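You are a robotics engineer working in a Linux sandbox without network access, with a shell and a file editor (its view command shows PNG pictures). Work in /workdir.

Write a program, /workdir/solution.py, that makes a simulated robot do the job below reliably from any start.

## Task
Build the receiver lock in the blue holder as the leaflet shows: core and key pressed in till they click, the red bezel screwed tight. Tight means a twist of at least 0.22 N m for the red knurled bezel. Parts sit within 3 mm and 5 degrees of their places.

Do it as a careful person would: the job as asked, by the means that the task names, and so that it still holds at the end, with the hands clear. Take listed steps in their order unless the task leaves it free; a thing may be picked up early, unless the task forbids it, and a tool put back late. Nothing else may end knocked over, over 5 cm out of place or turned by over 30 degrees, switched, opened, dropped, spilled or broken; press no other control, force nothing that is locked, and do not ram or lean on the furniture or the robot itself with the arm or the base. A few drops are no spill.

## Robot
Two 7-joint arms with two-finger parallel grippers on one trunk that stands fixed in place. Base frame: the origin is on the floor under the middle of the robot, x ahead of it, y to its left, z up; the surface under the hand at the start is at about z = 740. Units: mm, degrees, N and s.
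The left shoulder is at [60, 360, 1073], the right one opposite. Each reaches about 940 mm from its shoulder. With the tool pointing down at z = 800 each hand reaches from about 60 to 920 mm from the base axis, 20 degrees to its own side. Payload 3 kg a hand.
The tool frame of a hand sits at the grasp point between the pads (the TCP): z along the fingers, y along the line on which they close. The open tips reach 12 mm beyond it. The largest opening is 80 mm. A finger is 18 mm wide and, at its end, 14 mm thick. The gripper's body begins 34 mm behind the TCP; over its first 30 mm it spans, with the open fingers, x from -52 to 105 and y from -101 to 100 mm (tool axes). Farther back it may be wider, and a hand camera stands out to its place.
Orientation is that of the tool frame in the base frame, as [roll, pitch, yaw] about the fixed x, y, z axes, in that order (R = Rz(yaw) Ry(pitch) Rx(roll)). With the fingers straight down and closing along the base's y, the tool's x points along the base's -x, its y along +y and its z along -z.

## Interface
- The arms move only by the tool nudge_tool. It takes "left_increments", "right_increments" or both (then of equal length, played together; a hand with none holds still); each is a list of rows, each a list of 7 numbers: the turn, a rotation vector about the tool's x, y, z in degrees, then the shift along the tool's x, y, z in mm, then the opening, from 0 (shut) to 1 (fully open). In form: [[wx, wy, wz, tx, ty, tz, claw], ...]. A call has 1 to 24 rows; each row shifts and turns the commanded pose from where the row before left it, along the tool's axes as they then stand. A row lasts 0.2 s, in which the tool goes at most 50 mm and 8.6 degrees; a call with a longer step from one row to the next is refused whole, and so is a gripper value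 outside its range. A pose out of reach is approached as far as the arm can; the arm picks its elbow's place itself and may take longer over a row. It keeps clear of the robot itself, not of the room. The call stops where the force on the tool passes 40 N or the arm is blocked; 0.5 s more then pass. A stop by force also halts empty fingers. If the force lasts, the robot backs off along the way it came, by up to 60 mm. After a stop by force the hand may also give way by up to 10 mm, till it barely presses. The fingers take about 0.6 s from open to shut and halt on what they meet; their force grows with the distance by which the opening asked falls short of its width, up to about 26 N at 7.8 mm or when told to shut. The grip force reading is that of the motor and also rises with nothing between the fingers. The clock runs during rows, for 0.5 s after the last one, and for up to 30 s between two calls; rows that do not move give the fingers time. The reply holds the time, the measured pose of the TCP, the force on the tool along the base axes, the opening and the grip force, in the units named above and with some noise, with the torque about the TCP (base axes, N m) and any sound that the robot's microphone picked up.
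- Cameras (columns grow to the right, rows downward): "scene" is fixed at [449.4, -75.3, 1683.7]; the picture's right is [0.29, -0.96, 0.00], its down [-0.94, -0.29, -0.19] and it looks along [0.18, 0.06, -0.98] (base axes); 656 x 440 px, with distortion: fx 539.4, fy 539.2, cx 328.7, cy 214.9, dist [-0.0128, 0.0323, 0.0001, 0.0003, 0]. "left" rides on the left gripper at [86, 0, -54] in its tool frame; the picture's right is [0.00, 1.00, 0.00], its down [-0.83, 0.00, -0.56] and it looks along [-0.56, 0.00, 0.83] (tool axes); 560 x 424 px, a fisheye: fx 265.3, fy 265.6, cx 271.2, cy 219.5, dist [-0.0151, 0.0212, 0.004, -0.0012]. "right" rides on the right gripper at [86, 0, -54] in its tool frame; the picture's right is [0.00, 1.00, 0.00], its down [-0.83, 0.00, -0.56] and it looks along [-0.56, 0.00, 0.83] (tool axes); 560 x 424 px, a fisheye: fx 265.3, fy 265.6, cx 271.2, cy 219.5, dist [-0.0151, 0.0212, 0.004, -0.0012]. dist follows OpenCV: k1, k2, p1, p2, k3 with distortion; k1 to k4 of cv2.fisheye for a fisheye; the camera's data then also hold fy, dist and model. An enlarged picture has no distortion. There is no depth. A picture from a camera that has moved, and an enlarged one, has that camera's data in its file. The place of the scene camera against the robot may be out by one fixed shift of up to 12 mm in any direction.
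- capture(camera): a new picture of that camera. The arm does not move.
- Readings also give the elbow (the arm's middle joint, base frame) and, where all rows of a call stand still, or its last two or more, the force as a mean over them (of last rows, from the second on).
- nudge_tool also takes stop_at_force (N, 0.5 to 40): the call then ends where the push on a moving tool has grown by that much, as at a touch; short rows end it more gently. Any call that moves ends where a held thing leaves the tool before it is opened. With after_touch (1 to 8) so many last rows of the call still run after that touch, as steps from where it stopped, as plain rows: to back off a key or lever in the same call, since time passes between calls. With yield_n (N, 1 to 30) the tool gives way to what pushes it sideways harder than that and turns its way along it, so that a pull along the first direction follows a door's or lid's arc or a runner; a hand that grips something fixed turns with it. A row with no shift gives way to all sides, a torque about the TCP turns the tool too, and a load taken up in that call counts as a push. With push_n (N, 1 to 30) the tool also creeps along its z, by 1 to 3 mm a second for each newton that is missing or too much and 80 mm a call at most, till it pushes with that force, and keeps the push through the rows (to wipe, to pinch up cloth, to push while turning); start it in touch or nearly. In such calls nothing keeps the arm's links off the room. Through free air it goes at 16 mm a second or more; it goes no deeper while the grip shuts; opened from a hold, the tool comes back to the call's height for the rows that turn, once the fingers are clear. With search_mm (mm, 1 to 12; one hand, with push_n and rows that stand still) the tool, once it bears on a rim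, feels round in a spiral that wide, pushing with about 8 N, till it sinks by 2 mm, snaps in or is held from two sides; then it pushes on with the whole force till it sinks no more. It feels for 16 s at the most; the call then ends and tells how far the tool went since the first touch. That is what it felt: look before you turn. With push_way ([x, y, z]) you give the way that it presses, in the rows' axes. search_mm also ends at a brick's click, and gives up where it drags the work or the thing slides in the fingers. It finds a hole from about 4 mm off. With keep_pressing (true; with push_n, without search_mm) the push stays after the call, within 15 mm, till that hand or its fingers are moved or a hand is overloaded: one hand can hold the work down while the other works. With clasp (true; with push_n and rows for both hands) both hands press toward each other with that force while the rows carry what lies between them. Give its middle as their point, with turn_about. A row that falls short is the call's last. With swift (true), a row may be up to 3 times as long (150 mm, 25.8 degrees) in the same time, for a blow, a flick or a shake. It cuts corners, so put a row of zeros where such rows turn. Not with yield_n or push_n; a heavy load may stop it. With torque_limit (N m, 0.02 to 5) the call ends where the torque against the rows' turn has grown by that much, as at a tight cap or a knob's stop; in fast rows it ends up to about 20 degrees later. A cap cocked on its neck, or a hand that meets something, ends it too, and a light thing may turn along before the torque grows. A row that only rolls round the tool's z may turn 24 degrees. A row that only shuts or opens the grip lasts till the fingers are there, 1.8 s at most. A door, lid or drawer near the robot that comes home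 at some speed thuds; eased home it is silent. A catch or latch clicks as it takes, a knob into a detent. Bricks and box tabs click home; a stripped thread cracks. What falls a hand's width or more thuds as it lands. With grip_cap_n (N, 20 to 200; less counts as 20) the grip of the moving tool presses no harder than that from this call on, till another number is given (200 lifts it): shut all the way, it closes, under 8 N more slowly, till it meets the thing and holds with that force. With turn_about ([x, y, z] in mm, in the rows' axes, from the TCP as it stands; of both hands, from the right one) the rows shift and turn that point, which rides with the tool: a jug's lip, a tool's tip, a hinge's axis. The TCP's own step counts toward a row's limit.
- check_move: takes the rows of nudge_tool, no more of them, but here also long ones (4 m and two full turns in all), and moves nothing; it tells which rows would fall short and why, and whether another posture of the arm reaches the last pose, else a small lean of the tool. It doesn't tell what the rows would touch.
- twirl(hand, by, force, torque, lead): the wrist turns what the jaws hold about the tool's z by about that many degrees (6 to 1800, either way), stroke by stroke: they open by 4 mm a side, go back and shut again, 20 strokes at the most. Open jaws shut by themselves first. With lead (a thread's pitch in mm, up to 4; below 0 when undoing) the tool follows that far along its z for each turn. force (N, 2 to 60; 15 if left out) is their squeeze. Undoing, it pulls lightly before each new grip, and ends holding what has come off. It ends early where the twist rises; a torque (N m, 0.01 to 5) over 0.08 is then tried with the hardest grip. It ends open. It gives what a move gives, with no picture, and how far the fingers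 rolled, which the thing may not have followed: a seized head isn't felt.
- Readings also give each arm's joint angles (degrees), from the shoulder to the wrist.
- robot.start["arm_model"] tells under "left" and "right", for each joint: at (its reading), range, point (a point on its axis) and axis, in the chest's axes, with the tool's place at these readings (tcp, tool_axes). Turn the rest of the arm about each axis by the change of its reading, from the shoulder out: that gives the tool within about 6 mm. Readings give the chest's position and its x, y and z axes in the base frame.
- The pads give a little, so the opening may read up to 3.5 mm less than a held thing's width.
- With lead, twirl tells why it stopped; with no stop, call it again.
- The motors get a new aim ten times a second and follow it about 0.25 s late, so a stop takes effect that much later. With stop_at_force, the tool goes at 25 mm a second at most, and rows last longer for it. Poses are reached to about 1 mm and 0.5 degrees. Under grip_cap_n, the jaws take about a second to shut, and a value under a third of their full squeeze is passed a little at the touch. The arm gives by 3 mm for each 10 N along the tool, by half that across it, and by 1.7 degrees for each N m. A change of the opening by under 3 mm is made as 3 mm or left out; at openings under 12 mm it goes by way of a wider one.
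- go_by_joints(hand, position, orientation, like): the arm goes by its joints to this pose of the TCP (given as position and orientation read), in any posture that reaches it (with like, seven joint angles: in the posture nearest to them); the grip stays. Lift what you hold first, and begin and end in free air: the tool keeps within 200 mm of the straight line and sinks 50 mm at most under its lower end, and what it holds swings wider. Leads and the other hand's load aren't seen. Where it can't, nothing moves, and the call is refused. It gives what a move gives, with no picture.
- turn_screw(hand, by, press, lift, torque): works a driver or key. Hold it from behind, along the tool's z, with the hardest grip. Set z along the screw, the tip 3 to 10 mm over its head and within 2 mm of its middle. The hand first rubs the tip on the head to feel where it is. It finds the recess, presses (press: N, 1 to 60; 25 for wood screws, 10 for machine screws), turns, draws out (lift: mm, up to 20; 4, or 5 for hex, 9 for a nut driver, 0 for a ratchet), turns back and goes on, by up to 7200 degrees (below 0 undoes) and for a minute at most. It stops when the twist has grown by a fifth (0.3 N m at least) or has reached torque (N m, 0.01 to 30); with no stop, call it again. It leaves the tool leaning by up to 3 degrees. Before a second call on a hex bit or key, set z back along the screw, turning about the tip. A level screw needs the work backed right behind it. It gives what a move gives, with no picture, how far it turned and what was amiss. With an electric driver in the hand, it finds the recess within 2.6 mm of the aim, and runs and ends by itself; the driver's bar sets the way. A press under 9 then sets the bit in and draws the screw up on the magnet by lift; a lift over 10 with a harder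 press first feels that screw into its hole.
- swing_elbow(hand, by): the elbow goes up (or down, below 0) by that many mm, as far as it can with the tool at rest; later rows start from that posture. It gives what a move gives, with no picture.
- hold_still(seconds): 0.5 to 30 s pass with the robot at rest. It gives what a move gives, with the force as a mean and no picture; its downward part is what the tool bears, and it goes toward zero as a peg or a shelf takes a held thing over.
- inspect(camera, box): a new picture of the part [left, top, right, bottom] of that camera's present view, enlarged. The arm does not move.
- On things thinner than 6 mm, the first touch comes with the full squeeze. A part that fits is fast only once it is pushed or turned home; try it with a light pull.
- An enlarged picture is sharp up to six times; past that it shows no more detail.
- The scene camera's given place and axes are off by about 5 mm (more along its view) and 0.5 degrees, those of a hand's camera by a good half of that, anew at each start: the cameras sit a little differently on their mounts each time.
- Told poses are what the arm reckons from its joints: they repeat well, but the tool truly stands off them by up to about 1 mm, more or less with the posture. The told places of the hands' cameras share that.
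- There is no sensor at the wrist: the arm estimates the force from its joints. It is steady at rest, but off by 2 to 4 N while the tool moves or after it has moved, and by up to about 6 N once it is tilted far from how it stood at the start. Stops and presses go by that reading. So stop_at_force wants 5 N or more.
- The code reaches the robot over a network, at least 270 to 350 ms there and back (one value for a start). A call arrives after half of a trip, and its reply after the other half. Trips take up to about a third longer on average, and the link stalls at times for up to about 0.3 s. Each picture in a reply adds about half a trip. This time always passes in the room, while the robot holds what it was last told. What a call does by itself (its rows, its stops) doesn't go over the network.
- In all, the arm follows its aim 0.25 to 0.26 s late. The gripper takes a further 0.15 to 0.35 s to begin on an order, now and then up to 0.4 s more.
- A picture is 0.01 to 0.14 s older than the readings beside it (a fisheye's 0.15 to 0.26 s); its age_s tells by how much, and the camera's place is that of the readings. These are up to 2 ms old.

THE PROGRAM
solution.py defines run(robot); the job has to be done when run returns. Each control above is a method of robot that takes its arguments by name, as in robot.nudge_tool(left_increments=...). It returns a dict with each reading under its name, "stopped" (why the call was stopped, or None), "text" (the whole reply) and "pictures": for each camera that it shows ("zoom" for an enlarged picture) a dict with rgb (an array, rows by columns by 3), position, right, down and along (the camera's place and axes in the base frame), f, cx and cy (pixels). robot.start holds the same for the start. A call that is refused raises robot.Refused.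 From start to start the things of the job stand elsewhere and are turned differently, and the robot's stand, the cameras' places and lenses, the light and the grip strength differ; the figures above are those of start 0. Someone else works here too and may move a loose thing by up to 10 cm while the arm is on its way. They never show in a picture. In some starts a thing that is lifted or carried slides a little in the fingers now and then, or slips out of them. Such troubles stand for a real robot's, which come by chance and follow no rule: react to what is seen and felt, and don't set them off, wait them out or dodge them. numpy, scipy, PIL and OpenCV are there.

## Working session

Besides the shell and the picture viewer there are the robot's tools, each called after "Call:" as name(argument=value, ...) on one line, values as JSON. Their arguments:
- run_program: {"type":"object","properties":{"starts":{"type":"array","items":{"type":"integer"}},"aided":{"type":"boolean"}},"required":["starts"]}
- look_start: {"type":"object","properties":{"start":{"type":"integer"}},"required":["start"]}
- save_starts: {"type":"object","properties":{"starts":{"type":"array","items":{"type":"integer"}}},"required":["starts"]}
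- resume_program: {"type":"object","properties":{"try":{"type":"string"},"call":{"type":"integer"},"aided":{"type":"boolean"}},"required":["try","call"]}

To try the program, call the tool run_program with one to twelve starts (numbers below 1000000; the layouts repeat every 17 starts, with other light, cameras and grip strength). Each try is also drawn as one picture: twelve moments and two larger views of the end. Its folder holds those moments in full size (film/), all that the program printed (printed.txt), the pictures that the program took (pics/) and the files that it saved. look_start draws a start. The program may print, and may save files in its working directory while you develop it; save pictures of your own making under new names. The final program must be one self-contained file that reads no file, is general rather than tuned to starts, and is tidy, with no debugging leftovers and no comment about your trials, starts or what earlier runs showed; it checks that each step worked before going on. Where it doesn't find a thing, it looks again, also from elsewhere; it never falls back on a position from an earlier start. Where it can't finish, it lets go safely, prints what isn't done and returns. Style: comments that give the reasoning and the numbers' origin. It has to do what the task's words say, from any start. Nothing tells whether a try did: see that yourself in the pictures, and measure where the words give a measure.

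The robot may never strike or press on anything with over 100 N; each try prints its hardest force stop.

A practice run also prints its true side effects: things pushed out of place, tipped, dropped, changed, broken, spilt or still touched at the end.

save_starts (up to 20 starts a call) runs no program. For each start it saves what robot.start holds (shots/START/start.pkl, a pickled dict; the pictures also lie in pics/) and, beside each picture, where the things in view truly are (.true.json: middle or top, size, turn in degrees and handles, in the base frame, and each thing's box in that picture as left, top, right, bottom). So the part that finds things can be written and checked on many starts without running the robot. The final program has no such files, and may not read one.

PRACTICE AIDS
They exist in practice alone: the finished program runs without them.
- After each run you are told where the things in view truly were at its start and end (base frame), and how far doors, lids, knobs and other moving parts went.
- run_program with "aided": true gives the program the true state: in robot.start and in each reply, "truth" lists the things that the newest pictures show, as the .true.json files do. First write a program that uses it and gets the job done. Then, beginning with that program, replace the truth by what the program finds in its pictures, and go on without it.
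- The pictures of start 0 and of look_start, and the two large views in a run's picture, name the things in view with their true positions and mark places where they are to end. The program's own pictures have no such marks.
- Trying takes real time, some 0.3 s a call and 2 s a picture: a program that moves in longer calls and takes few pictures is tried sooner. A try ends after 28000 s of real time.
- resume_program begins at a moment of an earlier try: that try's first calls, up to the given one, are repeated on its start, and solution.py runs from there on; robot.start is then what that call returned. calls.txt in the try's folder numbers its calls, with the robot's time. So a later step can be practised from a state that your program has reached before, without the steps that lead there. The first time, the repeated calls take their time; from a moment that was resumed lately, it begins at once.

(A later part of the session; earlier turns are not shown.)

```bash
cd /workdir && ls dev && wc -l dev/p*_*.py && cat solution.py dev/go.py
```

```text
__pycache__
build.py
exp.py
go.py
lib0.py
main.py
meas.py
models_dev.py
mont.py
p1_geometry.py
p2_models.py
p3_vision.py
p4_search.py
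p5_arm.py
p6_grips.py
p7_scene.py
p8_job.py
p9_dev.py
parts_dev.py
r14.sh
rec.py
sv.py
t1.py
t10.py
t11.py
t12.py
t13.py
t14.py
t15.py
t16.py
t2.py
t3.py
t4.py
t5.py
t6.py
t7.py
t8.py
t9.py
x1.py
x2.py
x3.py
x4.py
   368 dev/p1_geometry.py
   165 dev/p2_models.py
   261 dev/p3_vision.py
   196 dev/p4_search.py
   378 dev/p5_arm.py
   149 dev/p6_grips.py
   219 dev/p7_scene.py
   383 dev/p8_job.py
    17 dev/p9_dev.py
    47 dev/parts_dev.py
  2183 total
import sys; sys.path.insert(0,'/workdir/dev')
from go import go
def run(robot): go(robot)
import main,traceback
from rec import Rec,quiet
def go(robot):
    quiet()
    try: main.run(Rec(robot))
    except Exception: print(traceback.format_exc())
```

```bash
cd /workdir && cat dev/p1_geometry.py dev/p2_models.py
```

```text
import math
from contextlib import suppress
from functools import cache, cached_property
from itertools import product

import cv2
import numpy as np
from scipy.ndimage import map_coordinates
from scipy.sparse import csr_matrix
from scipy.spatial.transform import Rotation

# ----------------------------------------------------------------------------
# Poses: 4 x 4 matrices, in mm and degrees
# ----------------------------------------------------------------------------

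X, Y, Z = np.eye(3)


def unit(v):
    v = np.asarray(v, float)
    return v / (np.linalg.norm(v, axis=-1, keepdims=True) + 1e-12)


def shift(x=0.0, y=0.0, z=0.0):
    pose = np.eye(4)
    pose[:3, 3] = x, y, z
    return pose


def turn(axis, degrees):
    pose = np.eye(4)
    pose[:3, :3] = cv2.Rodrigues(np.radians(degrees) * np.asarray(axis, float))[0]
    return pose


def frame(x, y, z, origin=(0, 0, 0)):
    pose = np.eye(4)
    pose[:3] = np.stack([x, y, z, origin], axis=1)
    return pose


def inverse(pose):
    back = np.eye(4)
    back[:3, :3] = pose[:3, :3].T
    back[:3, 3] = -pose[:3, :3].T @ pose[:3, 3]
    return back


def apply(pose, points):
    return np.asarray(points, float) @ pose[:3, :3].T + pose[:3, 3]


def turn_of(pose):
    """The pose's rotation vector, in degrees."""
    return Rotation.from_matrix(pose[:3, :3]).as_rotvec(degrees=True)


def distance_between(a, b):
    """How far two poses are apart, in mm; a degree counts as one."""
    step = inverse(a) @ b
    return max(np.linalg.norm(step[:3, 3]), np.linalg.norm(turn_of(step)))


def angle_between(a, b):
    return math.degrees(math.acos(np.clip(unit(a) @ unit(b), -1, 1)))


def heading(v):
    return math.degrees(math.atan2(v[1], v[0]))


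def wrap(degrees, period=360.0):
    return (degrees + period / 2) % period - period / 2


def about(point, motion):
    """The motion, made about a point instead of the origin."""
    return shift(*point) @ motion @ shift(*-np.asarray(point, float))


def twist(step):
    """The motion for six numbers: a rotation vector in radians and a shift."""
    return shift(*step[3:]) @ turn(step[:3], math.degrees(1))


# ----------------------------------------------------------------------------
# Shapes: they give edges to match in pictures and distances to keep clear of
# ----------------------------------------------------------------------------

CONVEX, CONCAVE, SMOOTH, ALWAYS = range(4)


def rectangle(x0, x1, y0, y1, radius=0.0):
    if not radius:
        return [(x0, y0), (x1, y0), (x1, y1), (x0, y1)]
    centres = rectangle(x0 + radius, x1 - radius, y0 + radius, y1 - radius)
    return [(x + radius * math.cos(a), y + radius * math.sin(a))
            for k, (x, y) in enumerate(centres)
            for a in np.radians(180 + 90 * k + np.linspace(0, 90, 5))]


def stations(length, spacing):
    """Fractions of a length, about one spacing apart and clear of its ends."""
    count = max(1, round(length / spacing))
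    return (np.arange(count) + 0.5) / count


class Solid:
    """An anticlockwise outline, drawn out over a span of z or, with no span, turned about z.

    A cut is taken away from the other solids of its shape. A blunt solid has no edges to go by.
    """

    def __init__(self, outline, span=None, pose=np.eye(4), cut=False, blunt=False):
        self.outline, self.span = np.array(outline, float), span
        self.pose, self.cut, self.blunt = pose, cut, blunt
        self.sides = np.roll(self.outline, -1, axis=0) - self.outline
        self.normals = unit(self.sides[:, ::-1] * [1, -1])
        (x0, y0), (x1, y1) = self.outline.min(axis=0), self.outline.max(axis=0)
        limits = ((x0, x1), (y0, y1), span) if span else ((-x1, x1), (-x1, x1), (y0, y1))
        corners = apply(pose, np.stack(np.meshgrid(*limits), axis=-1).reshape(-1, 3))
        self.low, self.high = corners.min(axis=0), corners.max(axis=0)

    @cached_property
    def table(self):
        """Signed distance to the outline on a grid that reaches 15 mm beyond it."""
        low, high = self.outline.min(axis=0) - 15, self.outline.max(axis=0) + 15
        cell = max(0.2, (high - low).max() / 250)
        grid = np.stack(np.meshgrid(*[np.arange(a, b, cell) for a, b in zip(low, high)],
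                                    indexing="ij"), axis=-1)
        nearest, inside = np.full(grid.shape[:2], 1e9), np.zeros(grid.shape[:2], bool)
        for start, side in zip(self.outline, self.sides):
            offset = grid - start
            if side[1]:
                part = offset[..., 1] / side[1]
                within = (offset[..., 1] >= 0) != (offset[..., 1] >= side[1])
                inside ^= within & (offset[..., 0] < part * side[0])
            if self.span or start[0] or side[0]:  # the axis of a turned solid is no surface
                foot = np.clip(offset @ side / (side @ side), 0, 1)[..., None] * side
                nearest = np.minimum(nearest, np.linalg.norm(offset - foot, axis=-1))
        return low, cell, np.where(inside, -nearest, nearest)

    def distance(self, points):
        local = apply(inverse(self.pose), points).T
        flat = local[:2] if self.span else np.stack([np.hypot(local[0], local[1]), local[2]])
        low, cell, table = self.table
        index = (flat - low[:, None]) / cell
        held = np.clip(index, 0, np.array(table.shape)[:, None] - 1)
        distance = map_coordinates(table, held, order=1) + cell * np.hypot(*(index - held))
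        if not self.span:
            return distance
        ends = np.maximum(self.span[0] - local[2], local[2] - self.span[1])
        return np.where((distance > 0) & (ends > 0), np.hypot(distance, ends),
                        np.maximum(distance, ends))

    def edges(self, spacing):
        """Rows of point, direction, the normals of the two faces that meet there, and kind."""
        rows = []
        for k, (corner, side) in enumerate(zip(self.outline, self.sides)):
            before, after = self.normals[k - 1], self.normals[k]
            kind = CONVEX if before @ side < 0 else CONCAVE
            if self.span:
                z0, z1 = self.span
                kind = SMOOTH if before @ after > 0.9 else kind
                for s in stations(z1 - z0, spacing):
                    rows.append([*corner, z0 + s * (z1 - z0), *Z, *before, 0, *after, 0, kind])
                for s in stations(np.linalg.norm(side), spacing):
                    for z, face in ((z0, -Z), (z1, Z)):
                        rows.append([*(corner + s * side), z, *unit(side), 0, *after, 0, *face,
                                     CONVEX])
            elif corner[0] > 0:
                for a in 2 * np.pi * stations(2 * np.pi * corner[0], spacing):
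                    c, s = math.cos(a), math.sin(a)
                    rows.append([v for r, z in (corner,) for v in (r * c, r * s, z)] + [-s, c, 0]
                                + [v for r, z in (before, after) for v in (r * c, r * s, z)]
                                + [kind])
        rows = np.array(rows)
        rows[:, :12] = (rows[:, :12].reshape(-1, 3) @ self.pose[:3, :3].T).reshape(-1, 12)
        rows[:, :3] += self.pose[:3, 3]
        if self.cut:
            rows[:, 12] = ALWAYS
        return rows

    def meridian(self, spacing):
        """Rows of point, direction and normal along the outline."""
        return np.array([[*(corner + s * side), *unit(side), *normal]
                         for corner, side, normal in zip(self.outline, self.sides, self.normals)
                         for s in stations(np.linalg.norm(side), spacing)])

    def skin(self, spacing):
        """Points spread over the surface, corners included."""
        rim = np.vstack([self.outline, self.meridian(spacing)[:, :2]])
        if self.span:
            levels = np.linspace(*self.span, 2 + int((self.span[1] - self.span[0]) / spacing))
            grid = np.stack(np.meshgrid(*[a + (b - a) * stations(b - a, spacing) for a, b in
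                                          zip(rim.min(axis=0), rim.max(axis=0))]), axis=-1)
            points = [(*p, z) for p in rim for z in levels]
            points += [(*p, z) for p in grid.reshape(-1, 2) for z in self.span]
        else:
            points = [(r * math.cos(a), r * math.sin(a), z) for r, z in rim
                      for a in 2 * np.pi * stations(2 * np.pi * r, spacing)]
        points = apply(self.pose, points)
        return points[np.abs(self.distance(points)) < 0.05 * spacing + 0.1]


def block(x0, x1, y0, y1, z0, z1, radius=0.0, **more):
    return Solid(rectangle(x0, x1, y0, y1, radius), (z0, z1), **more)


class Shape:
    """Solids less cuts.

    The spacing is that of the edge points and sets the detail. The period is the turn about z
    after which the shape looks the same; it is 0 for a round one.
    """

    def __init__(self, solids, spacing=0.8, period=360):
        self.solids, self.spacing, self.period = solids, spacing, period
        self.low = np.min([s.low for s in solids if not s.cut], axis=0)
        self.high = np.max([s.high for s in solids if not s.cut], axis=0)
        self.middle = (self.low + self.high) / 2
        self.radius = np.linalg.norm(self.high - self.low) / 2

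    def distance(self, points):
        distance = np.min([s.distance(points) for s in self.solids if not s.cut], axis=0)
        for solid in self.solids:
            if solid.cut:
                distance = np.maximum(distance, -solid.distance(points))
        return distance

    def on_surface(self, points):
        return np.abs(self.distance(points)) < 0.3

    @cached_property
    def skin(self):
        points = np.vstack([s.skin(2.5 * self.spacing) for s in self.solids if not s.cut])
        return points[self.on_surface(points)]

    @cached_property
    def creases(self):
        rows = np.vstack([s.edges(self.spacing) for s in self.solids if not s.blunt])
        for solid in self.solids:
            if solid.cut:
                rows = rows[(rows[:, 12] == ALWAYS) | (solid.distance(rows[:, :3]) > -0.07)]
        points = rows[:, :3]
        # Where two solids join flush, or a cut runs out into the air, nothing is to be seen:
        # there the distance is the same on both sides of the line, across it and in depth.
        across = [rows[:, 6:9], rows[:, 9:12]]
        bend = sum(self.distance(points + 0.7 * n) + self.distance(points - 0.7 * n)
                   - 2 * self.distance(points) for n in across)
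        sharp = (np.abs(bend) > 0.08) | (rows[:, 12] == SMOOTH)
        return rows[self.on_surface(points) & sharp]

    @cached_property
    def flanks(self):
        """The outer faces of the turned solids, whose contours depend on the viewpoint."""
        rows = [s.meridian(self.spacing) for s in self.solids if not s.span and not s.cut]
        rows = np.vstack(rows) if rows else np.zeros((0, 6))
        return rows[rows[:, 4] > 0.1]

    @cached_property
    def voxels(self):
        """What is solid, shrunk so far that a grazing line of sight passes."""
        cell = 0.4 * self.spacing
        solid = np.zeros(np.ceil((self.high - self.low) / cell).astype(int) + 1, bool)
        for part in sorted(self.solids, key=lambda s: s.cut):
            first = np.maximum((part.low - self.low) / cell - 1, 0).astype(int)
            last = np.minimum((part.high - self.low) / cell + 2, solid.shape).astype(int)
            box = tuple(slice(a, b) for a, b in zip(first, last))
            depth = -part.distance(np.mgrid[box].reshape(3, -1).T * cell + self.low)
            depth = depth.reshape(last - first)
            if part.cut:
                solid[box] &= depth < -0.8 * cell
            else:
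                solid[box] |= depth > 0.8 * cell
        return cell, solid

    def hides(self, points, eye):
        """Whether this shape lies between each point and the eye."""
        rays = unit(eye - points) + 1e-9
        a, b = (self.low - points) / rays, (self.high - points) / rays
        enter = np.maximum(np.minimum(a, b).max(axis=1), 0)
        leave = np.maximum(a, b).min(axis=1)
        covered, crossing = np.zeros(len(points), bool), enter < leave
        if crossing.any():
            cell, solid = self.voxels
            enter, leave = enter[crossing, None], leave[crossing, None]
            count = min(60, 2 + int((leave - enter).max() / self.spacing))
            along = enter + (leave - enter) * stations(count, 1) ** 1.3
            samples = points[crossing, None] + along[..., None] * rays[crossing, None]
            index = np.rint((samples - self.low) / cell).astype(int)
            covered[crossing] = solid[index[..., 0], index[..., 1], index[..., 2]].any(axis=1)
        return covered

    def edges_from(self, eye):
        """Points and directions of the edges and contours that show from there."""
        rows = self.creases
        sight = eye - rows[:, :3]
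        facing = sum((sight * rows[:, k:k + 3]).sum(axis=1) > 0 for k in (6, 9))
        shown = np.choose(rows[:, 12].astype(int), [facing > 0, facing == 2, facing == 1, True])
        found = [rows[shown, :6]]
        r, z, dr, dz, nr, nz = self.flanks.T
        cosine = (r - nz * (eye[2] - z) / nr) / max(math.hypot(eye[0], eye[1]), 1e-6)
        for side in (-1, 1):
            a = math.atan2(eye[1], eye[0]) + side * np.arccos(np.clip(cosine, -1, 1))
            c, s = np.cos(a), np.sin(a)
            found.append(np.stack([r * c, r * s, z, dr * c, dr * s, dz], 1)[np.abs(cosine) < 1])
        found = np.vstack(found)
        found = found[~self.hides(found[:, :3], eye)]
        return found[:, :3], found[:, 3:]


class Lines:
    """Straight edges that always show; they stand in for a shape in a fit."""

    def __init__(self, ends, spacing):
        self.spacing = spacing
        self.rows = np.array([[*(a + s * (b - a)), *unit(b - a)] for a, b in np.array(ends, float)
                              for s in stations(np.linalg.norm(b - a), spacing)])
        self.middle = self.rows[:, :3].mean(axis=0)

    def edges_from(self, _eye):
        return self.rows[:, :3], self.rows[:, 3:]


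class Group:
    """(shape, pose) pairs that move as one; they stand in for a shape in a fit."""

    def __init__(self, members):
        self.members, self.spacing = members, members[0][0].spacing
        self.middle = np.mean([apply(pose, shape.middle) for shape, pose in members], axis=0)

    def edges_from(self, eye):
        found = []
        for shape, pose in self.members:
            points, directions = shape.edges_from(apply(inverse(pose), eye))
            points, directions = apply(pose, points), directions @ pose[:3, :3].T
            shown = ~hidden([m for m in self.members if m[0] is not shape], points, eye)
            found.append(np.hstack([points, directions])[shown])
        found = np.vstack(found)
        return found[:, :3], found[:, 3:]


def hidden(things, points, eye):
    """Whether any of the (shape, pose) pairs lies between each point and the eye."""
    covered = np.zeros(len(points), bool)
    for shape, pose in things:
        back = inverse(pose)
        covered[~covered] = shape.hides(apply(back, points[~covered]), apply(back, eye))
    return covered


def clearance(poses, points, things, limit=20.0):
    """For each pose, how near the points carried by it come to the (shape, pose) pairs."""
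    poses = np.reshape(poses, (-1, 4, 4))
    nearest = np.full(len(poses), limit)
    middle = points.mean(axis=0)
    radius = np.linalg.norm(points - middle, axis=1).max()
    for shape, pose in things:
        relative = inverse(pose) @ poses
        centres = relative[:, :3, :3] @ middle + relative[:, :3, 3]
        outside = centres - np.clip(centres, shape.low, shape.high)
        near = np.flatnonzero(np.linalg.norm(outside, axis=1) < radius + limit)
        local = points @ relative[near, :3, :3].transpose(0, 2, 1) + relative[near, None, :3, 3]
        close = ((local > shape.low - limit) & (local < shape.high + limit)).all(axis=2)
        if close.any():
            np.minimum.at(nearest, near[np.nonzero(close)[0]], shape.distance(local[close]))
    return nearest
# ----------------------------------------------------------------------------
# The things, in mm, as measured in enlarged pictures taken from several sides.
# A part's z is its axis, pointing up as it is built in; its x lies along the holder.
# ----------------------------------------------------------------------------

TABLE_Z = 740.0
TABLE = (Shape([block(0, 1500, -1000, 1000, -200, 0)]), shift(z=TABLE_Z))
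ALONG_X = frame(Y, Z, X)  # for outlines in y and z
ALONG_Y = frame(X, Z, -Y)  # for outlines in x and z


def both_sides(half):
    """An outline from its right half, which runs upward."""
    return half + [(-x, y) for x, y in reversed(half) if x]


def v_rest(x, y, half):
    return Solid(both_sides(half), (x - 3.05, x + 3.05), shift(y=y) @ ALONG_X)


POCKET_X = -57.5
HOLDER = Shape([
    block(-102.5, 102.5, -45, 45, 0, 15, blunt=True), block(-81.55, -33.45, -21.05, 21.05, 15, 19.8),
    Solid([(POCKET_X + x, y) for x, y in [
        (24.05, 10.25), (24.05, 21.05), (-24.05, 21.05), (-24.05, -21.05), (24.05, -21.05),
        (24.05, -10.25), (18.7, -10.25), (18.7, -15.7), (-18.7, -15.7), (-18.7, 15.7),
        (18.7, 15.7), (18.7, 10.25)]], (19.8, 30)),
    *[v_rest(x, 0, [(15.1, 15), (15.1, 31.8), (12.1, 31.8), (0, 19.5)]) for x in (1.55, 45.55)],
    block(48.65, 98.7, -7.1, 7.1, 15, 18.5)], spacing=1.5)

PLATE = Shape([block(-102, 102, -44.5, 44.5, 0, 14.5)], spacing=3)  # its rounded edges, from afar
LABEL = Shape([block(-48, 58, -42, -25, 12, 16)], spacing=1.5)  # its lettering

BOARD = Shape([
    block(-120, 120, -110, 110, 0, 9),
    block(59, 91, -77, -53, 9, 23), block(71, 79, -66.5, -63.5, 9, 23.1, cut=True, blunt=True),
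    block(74, 102, -4, 24, 9, 21), block(-34, -6, -4, 24, 9, 16),
    Solid([(0, 9), (6.8, 9), (6.8, 21.1), (0, 21.1)], pose=shift(88, 10), cut=True),
    Solid([(0, 9), (3.8, 9), (3.8, 16.1), (0, 16.1)], pose=shift(-20, 10), cut=True),
    *[v_rest(x, 78, [(16, 9), (16, 24), (10, 24), (0, 13.7)]) for x in (-22, 30)]], spacing=2.5)

LEAFLET = Shape([Solid([(-96.5, 0), (96.5, 0), (38, 265)], (-210, 210), ALONG_X)], spacing=6)

SHELL = Shape([
    block(-18, 18, -15, 15, 0, 24, radius=4),
    Solid([(10.1, 24), (14.96, 24), (14.96, 49), (13.96, 50), (12.9, 50), (12.9, 59.3), (12.2, 60),
           (10.9, 60), (10.1, 59.2)]),
    Solid([(0, -18), (6, -18), (6, 18), (0, 18)], pose=shift(z=11) @ ALONG_X, cut=True),
    Solid([(0, 20), (10.1, 20), (10.1, 25), (0, 25)], cut=True, blunt=True),
    block(-2.46, 2.46, 9.8, 12.9, 55.8, 60.1, cut=True),
    block(-2.46, 2.46, -12.9, -9.8, 55.8, 60.1, cut=True)], period=180)

PIN = Shape([Solid([
    (0, 0), (3.6, 0), (5, 2), (5, 7.5), (3.2, 7.5), (3.2, 16.6), (5, 16.6), (5, 30.4), (7.2, 30.4),
    (8, 31.2), (8, 119.9), (11.9, 119.9), (11.9, 128.3), (10.2, 130), (0, 130)])], 1.0, period=0)

PLUNGER = Shape([Solid([
    (0, 0), (2.2, 0), (3.2, 1), (3.2, 5.3), (8.88, 5.3), (9.87, 6.3), (9.87, 18.7), (9.27, 19.3),
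    (0, 19.3)])], period=0)

BARREL = Shape([
    Solid([(6.53, 0), (8.88, 0), (9.9, 1), (9.9, 26), (7.35, 26), (6.53, 25.2)]),
    block(-1.85, 1.85, 9.6, 12.35, 22, 26), block(-1.85, 1.85, -12.35, -9.6, 22, 26),
    block(6.2, 9.9, -2, 2, 22.5, 26.1, cut=True), block(-9.9, -6.2, -2, 2, 22.5, 26.1, cut=True)],
    period=180)

CORE = Shape([
    Solid([(0, 0), (4.85, 0), (6.2, 1.36), (6.2, 4), (5.7, 4), (5.7, 5.1), (6.2, 5.1), (6.2, 22),
           (9.5, 22), (9.5, 23.75), (7.62, 23.75), (7.62, 26), (7.42, 26), (7.42, 31.3), (6.85, 32),
           (0, 32)]),
    block(6, 9.35, -1.4, 1.4, 19, 22), block(-9.35, -6, -1.4, 1.4, 19, 22),
    block(-4.05, 4.05, -1.35, 1.35, 8, 32.05, cut=True)], period=180)

BOOT = Shape([Solid([
    (15.2, 1), (16.2, 0), (17.3, 0), (17.9, 0.6), (17.9, 25.4), (17.3, 26), (16.2, 26),
    (15.2, 25)])], period=0)

BOOT_GRIP = 33.3  # this opening holds the boot with 2 N and makes it oval by 0.8 mm a side
GRIPPED_BOOT = Shape([
    Solid([((r + 0.7) * math.cos(a), (r - 0.8) * math.sin(a)) for a in np.arange(60) * np.pi / 30],
          span, cut=r < 16) for r, span in ((17.9, (0, 26)), (15.2, (-0.1, 26.1)))])

BEZEL = Shape([Solid([
    (13.3, 0), (17.5, 0), (18.03, 0.5), (18.03, 13.6), (16.63, 15), (8.55, 15), (8.55, 12.5),
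    (13.3, 12.5)])], period=0)

KEY = Shape([
    Solid(both_sides([(6.8, 28.2), (11.8, 33.2), (11.8, 48.8), (7.5, 53)]), (-2.87, 2.87), ALONG_Y),
    Solid(both_sides([(1, 0), (3.07, 3), (3.07, 24.2), (6.55, 24.2), (6.55, 28.2)]), (-1, 1),
          ALONG_Y)], period=180)

# The gripper, in the tool frame; one finger, with its pad's face at y = 0.
TIP_Z = 12.2
FINGER = Shape([
    Solid(both_sides([(8.6, -6.3), (8.6, 7.5), (7.2, 10.8), (4, TIP_Z)]), (-14.3, 0), ALONG_Y),
    Solid([(8.2, -6.3), (17.5, -22), (11, -23), (11, -34), (26, -34), (26, -22), (16, -6.3)],
          (-9.5, 9.5), ALONG_X)], spacing=1.2)
HAND = Shape([
    block(-19, 19, -101, 101, -108, -34), block(-52, -28, -17, 17, -80, -44),
    block(78, 111, -16, 16, -84, -46), block(19, 95, -8, 8, -98, -66),
    block(-30, 30, -90, 90, -160, -108), Solid([(0, -300), (46, -300), (46, -108), (0, -108)])],
    spacing=5)
MOUNT = shift(86, 0, -54) @ turn(Y, -34.22) @ turn(Z, 90)  # the hand's camera, as it is told
DOWN = frame(-X, Y, -Z)  # fingers down, camera toward the robot


def finger_poses(tool, opening):
    return [tool @ side @ shift(y=opening / 2) for side in (np.eye(4), turn(Z, 180))]


def hand_outline(tool, opening):
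    return [(HAND, tool)] + [(FINGER, pose) for pose in finger_poses(tool, opening)]


def pad_lines(opening):
    """The borders of the black pads and of the white fingertips, as the hand's camera sees them."""
    ends = np.array([
        [(-7.6, 8.16, -6.3), (7.6, 8.16, -6.3)], [(8.6, 9.39, -5.3), (8.6, 9.39, 7)],
        [(8.6, 14.29, -5.3), (8.6, 14.29, 7)], [(-8.6, 0.5, -6.3), (-8.6, 7.6, -6.3)],
        [(8.6, 0.5, -6.3), (8.6, 9, -6.3)], [(8.6, 1, 8.95), (8.6, 13.3, 8.95)]])
    ends[..., 1] += opening / 2
    return Lines([*ends, *(ends * [1, -1, 1])], spacing=0.5)


class Part:
    """How a part is handled.

    zones: where pads may press, as (from z, to z, width, roll); at roll 0 they close along y,
        and None stands for any roll.
    hold: the grip for building it in, as (height on the axis, the tool's z there, leans).
    seat: its place when built in, in the frame of the shell.
    mouth: how far above that place it may first touch the rest.
    drop: how far above that place it is guided well enough to be let go.
    stances: the leans of its axis at which it rests on the table.
    tint: its colour against the table's, as logarithms: brightness, red to green, green to blue.
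    """

    def __init__(self, name, shape, zones, hold, seat, mouth, drop, stances, tint):
        self.name, self.shape, self.zones, self.hold = name, shape, zones, hold
        self.seat, self.mouth, self.drop, self.stances = seat, mouth, drop, stances
        self.tint = tint


LEANS = (0, -10, 10, -20, 20, -30, 30)
PIN_STROKE = 33  # the pin is laid on the rests with its tip 2.6 mm short of the shell
BEZEL_TORQUE = 0.3  # N m; 0.22 is asked for
SHELL_SEAT = shift(POCKET_X, 0, 19.8)  # in the frame of the holder
PARTS = [  # in the order of the leaflet
    Part("shell", SHELL, [(25, 49, 30, None), (1, 23, 30, 0), (1, 23, 36, 90), (51, 59, 25.8, None)],
         (42, 3, LEANS), shift(), 10.2, 0, (0, 90, 180), (0, 0, 0)),
    Part("pin", PIN, [(45, 110, 16, None)], (66, 3, (90, -90, 75, -75, 105, -105)),
         shift(18 - 30.4, 0, 11) @ ALONG_X, 8, 0, (87.5,), (-0.2, 0.05, 0.05)),
    Part("plunger", PLUNGER, [(6.3, 18.7, 19.7, None)], (15.5, 9, (0,)),
         shift(z=14.7), 45.3, 35.5, (0, 90, 180), (-0.5, 0, 0)),
    Part("barrel", BARREL, [(1, 26, 19.8, None)], (22.2, 9, (0,)),
         shift(z=34), 26, 12, (0, 90, 180), (-0.55, 0.2, 0.55)),
    Part("core", CORE, [(24, 31.4, 15, None), (1.4, 21, 12.4, None)], (27.8, 9, (0,)),
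         shift(z=38), 22, 3, (0, 81, 180), (-0.4, 0.05, 0.1)),
    Part("boot", BOOT, [(1, 25, 35.8, None)], (15, 9, (0,)), shift(z=24), 46, 28, (0, 90, 180), (-1.5, 0.05, 0.05)),
    Part("bezel", BEZEL, [(0.5, 13.6, 36, None)], (6.5, 9, (0,)),
         shift(z=49.5), 20.5, 11, (0, 180), (-0.3, 0.62, 0.15)),
    Part("key", KEY, [(29, 52, 5.8, 0), (33, 49, 23.6, 90)], (44, 3, LEANS),
         shift(z=45.8), 24.2, 0, (90,), (-0.3, 0.42, 0.55))]
BOARD_PLACES = {"pin": [shift(-72, 78, 25) @ ALONG_X],  # on the board's rests and in its stand
                "key": [shift(75, -65, 9) @ turn(X, lean) for lean in (-7, -3.5, 0, 3.5, 7)]}
```

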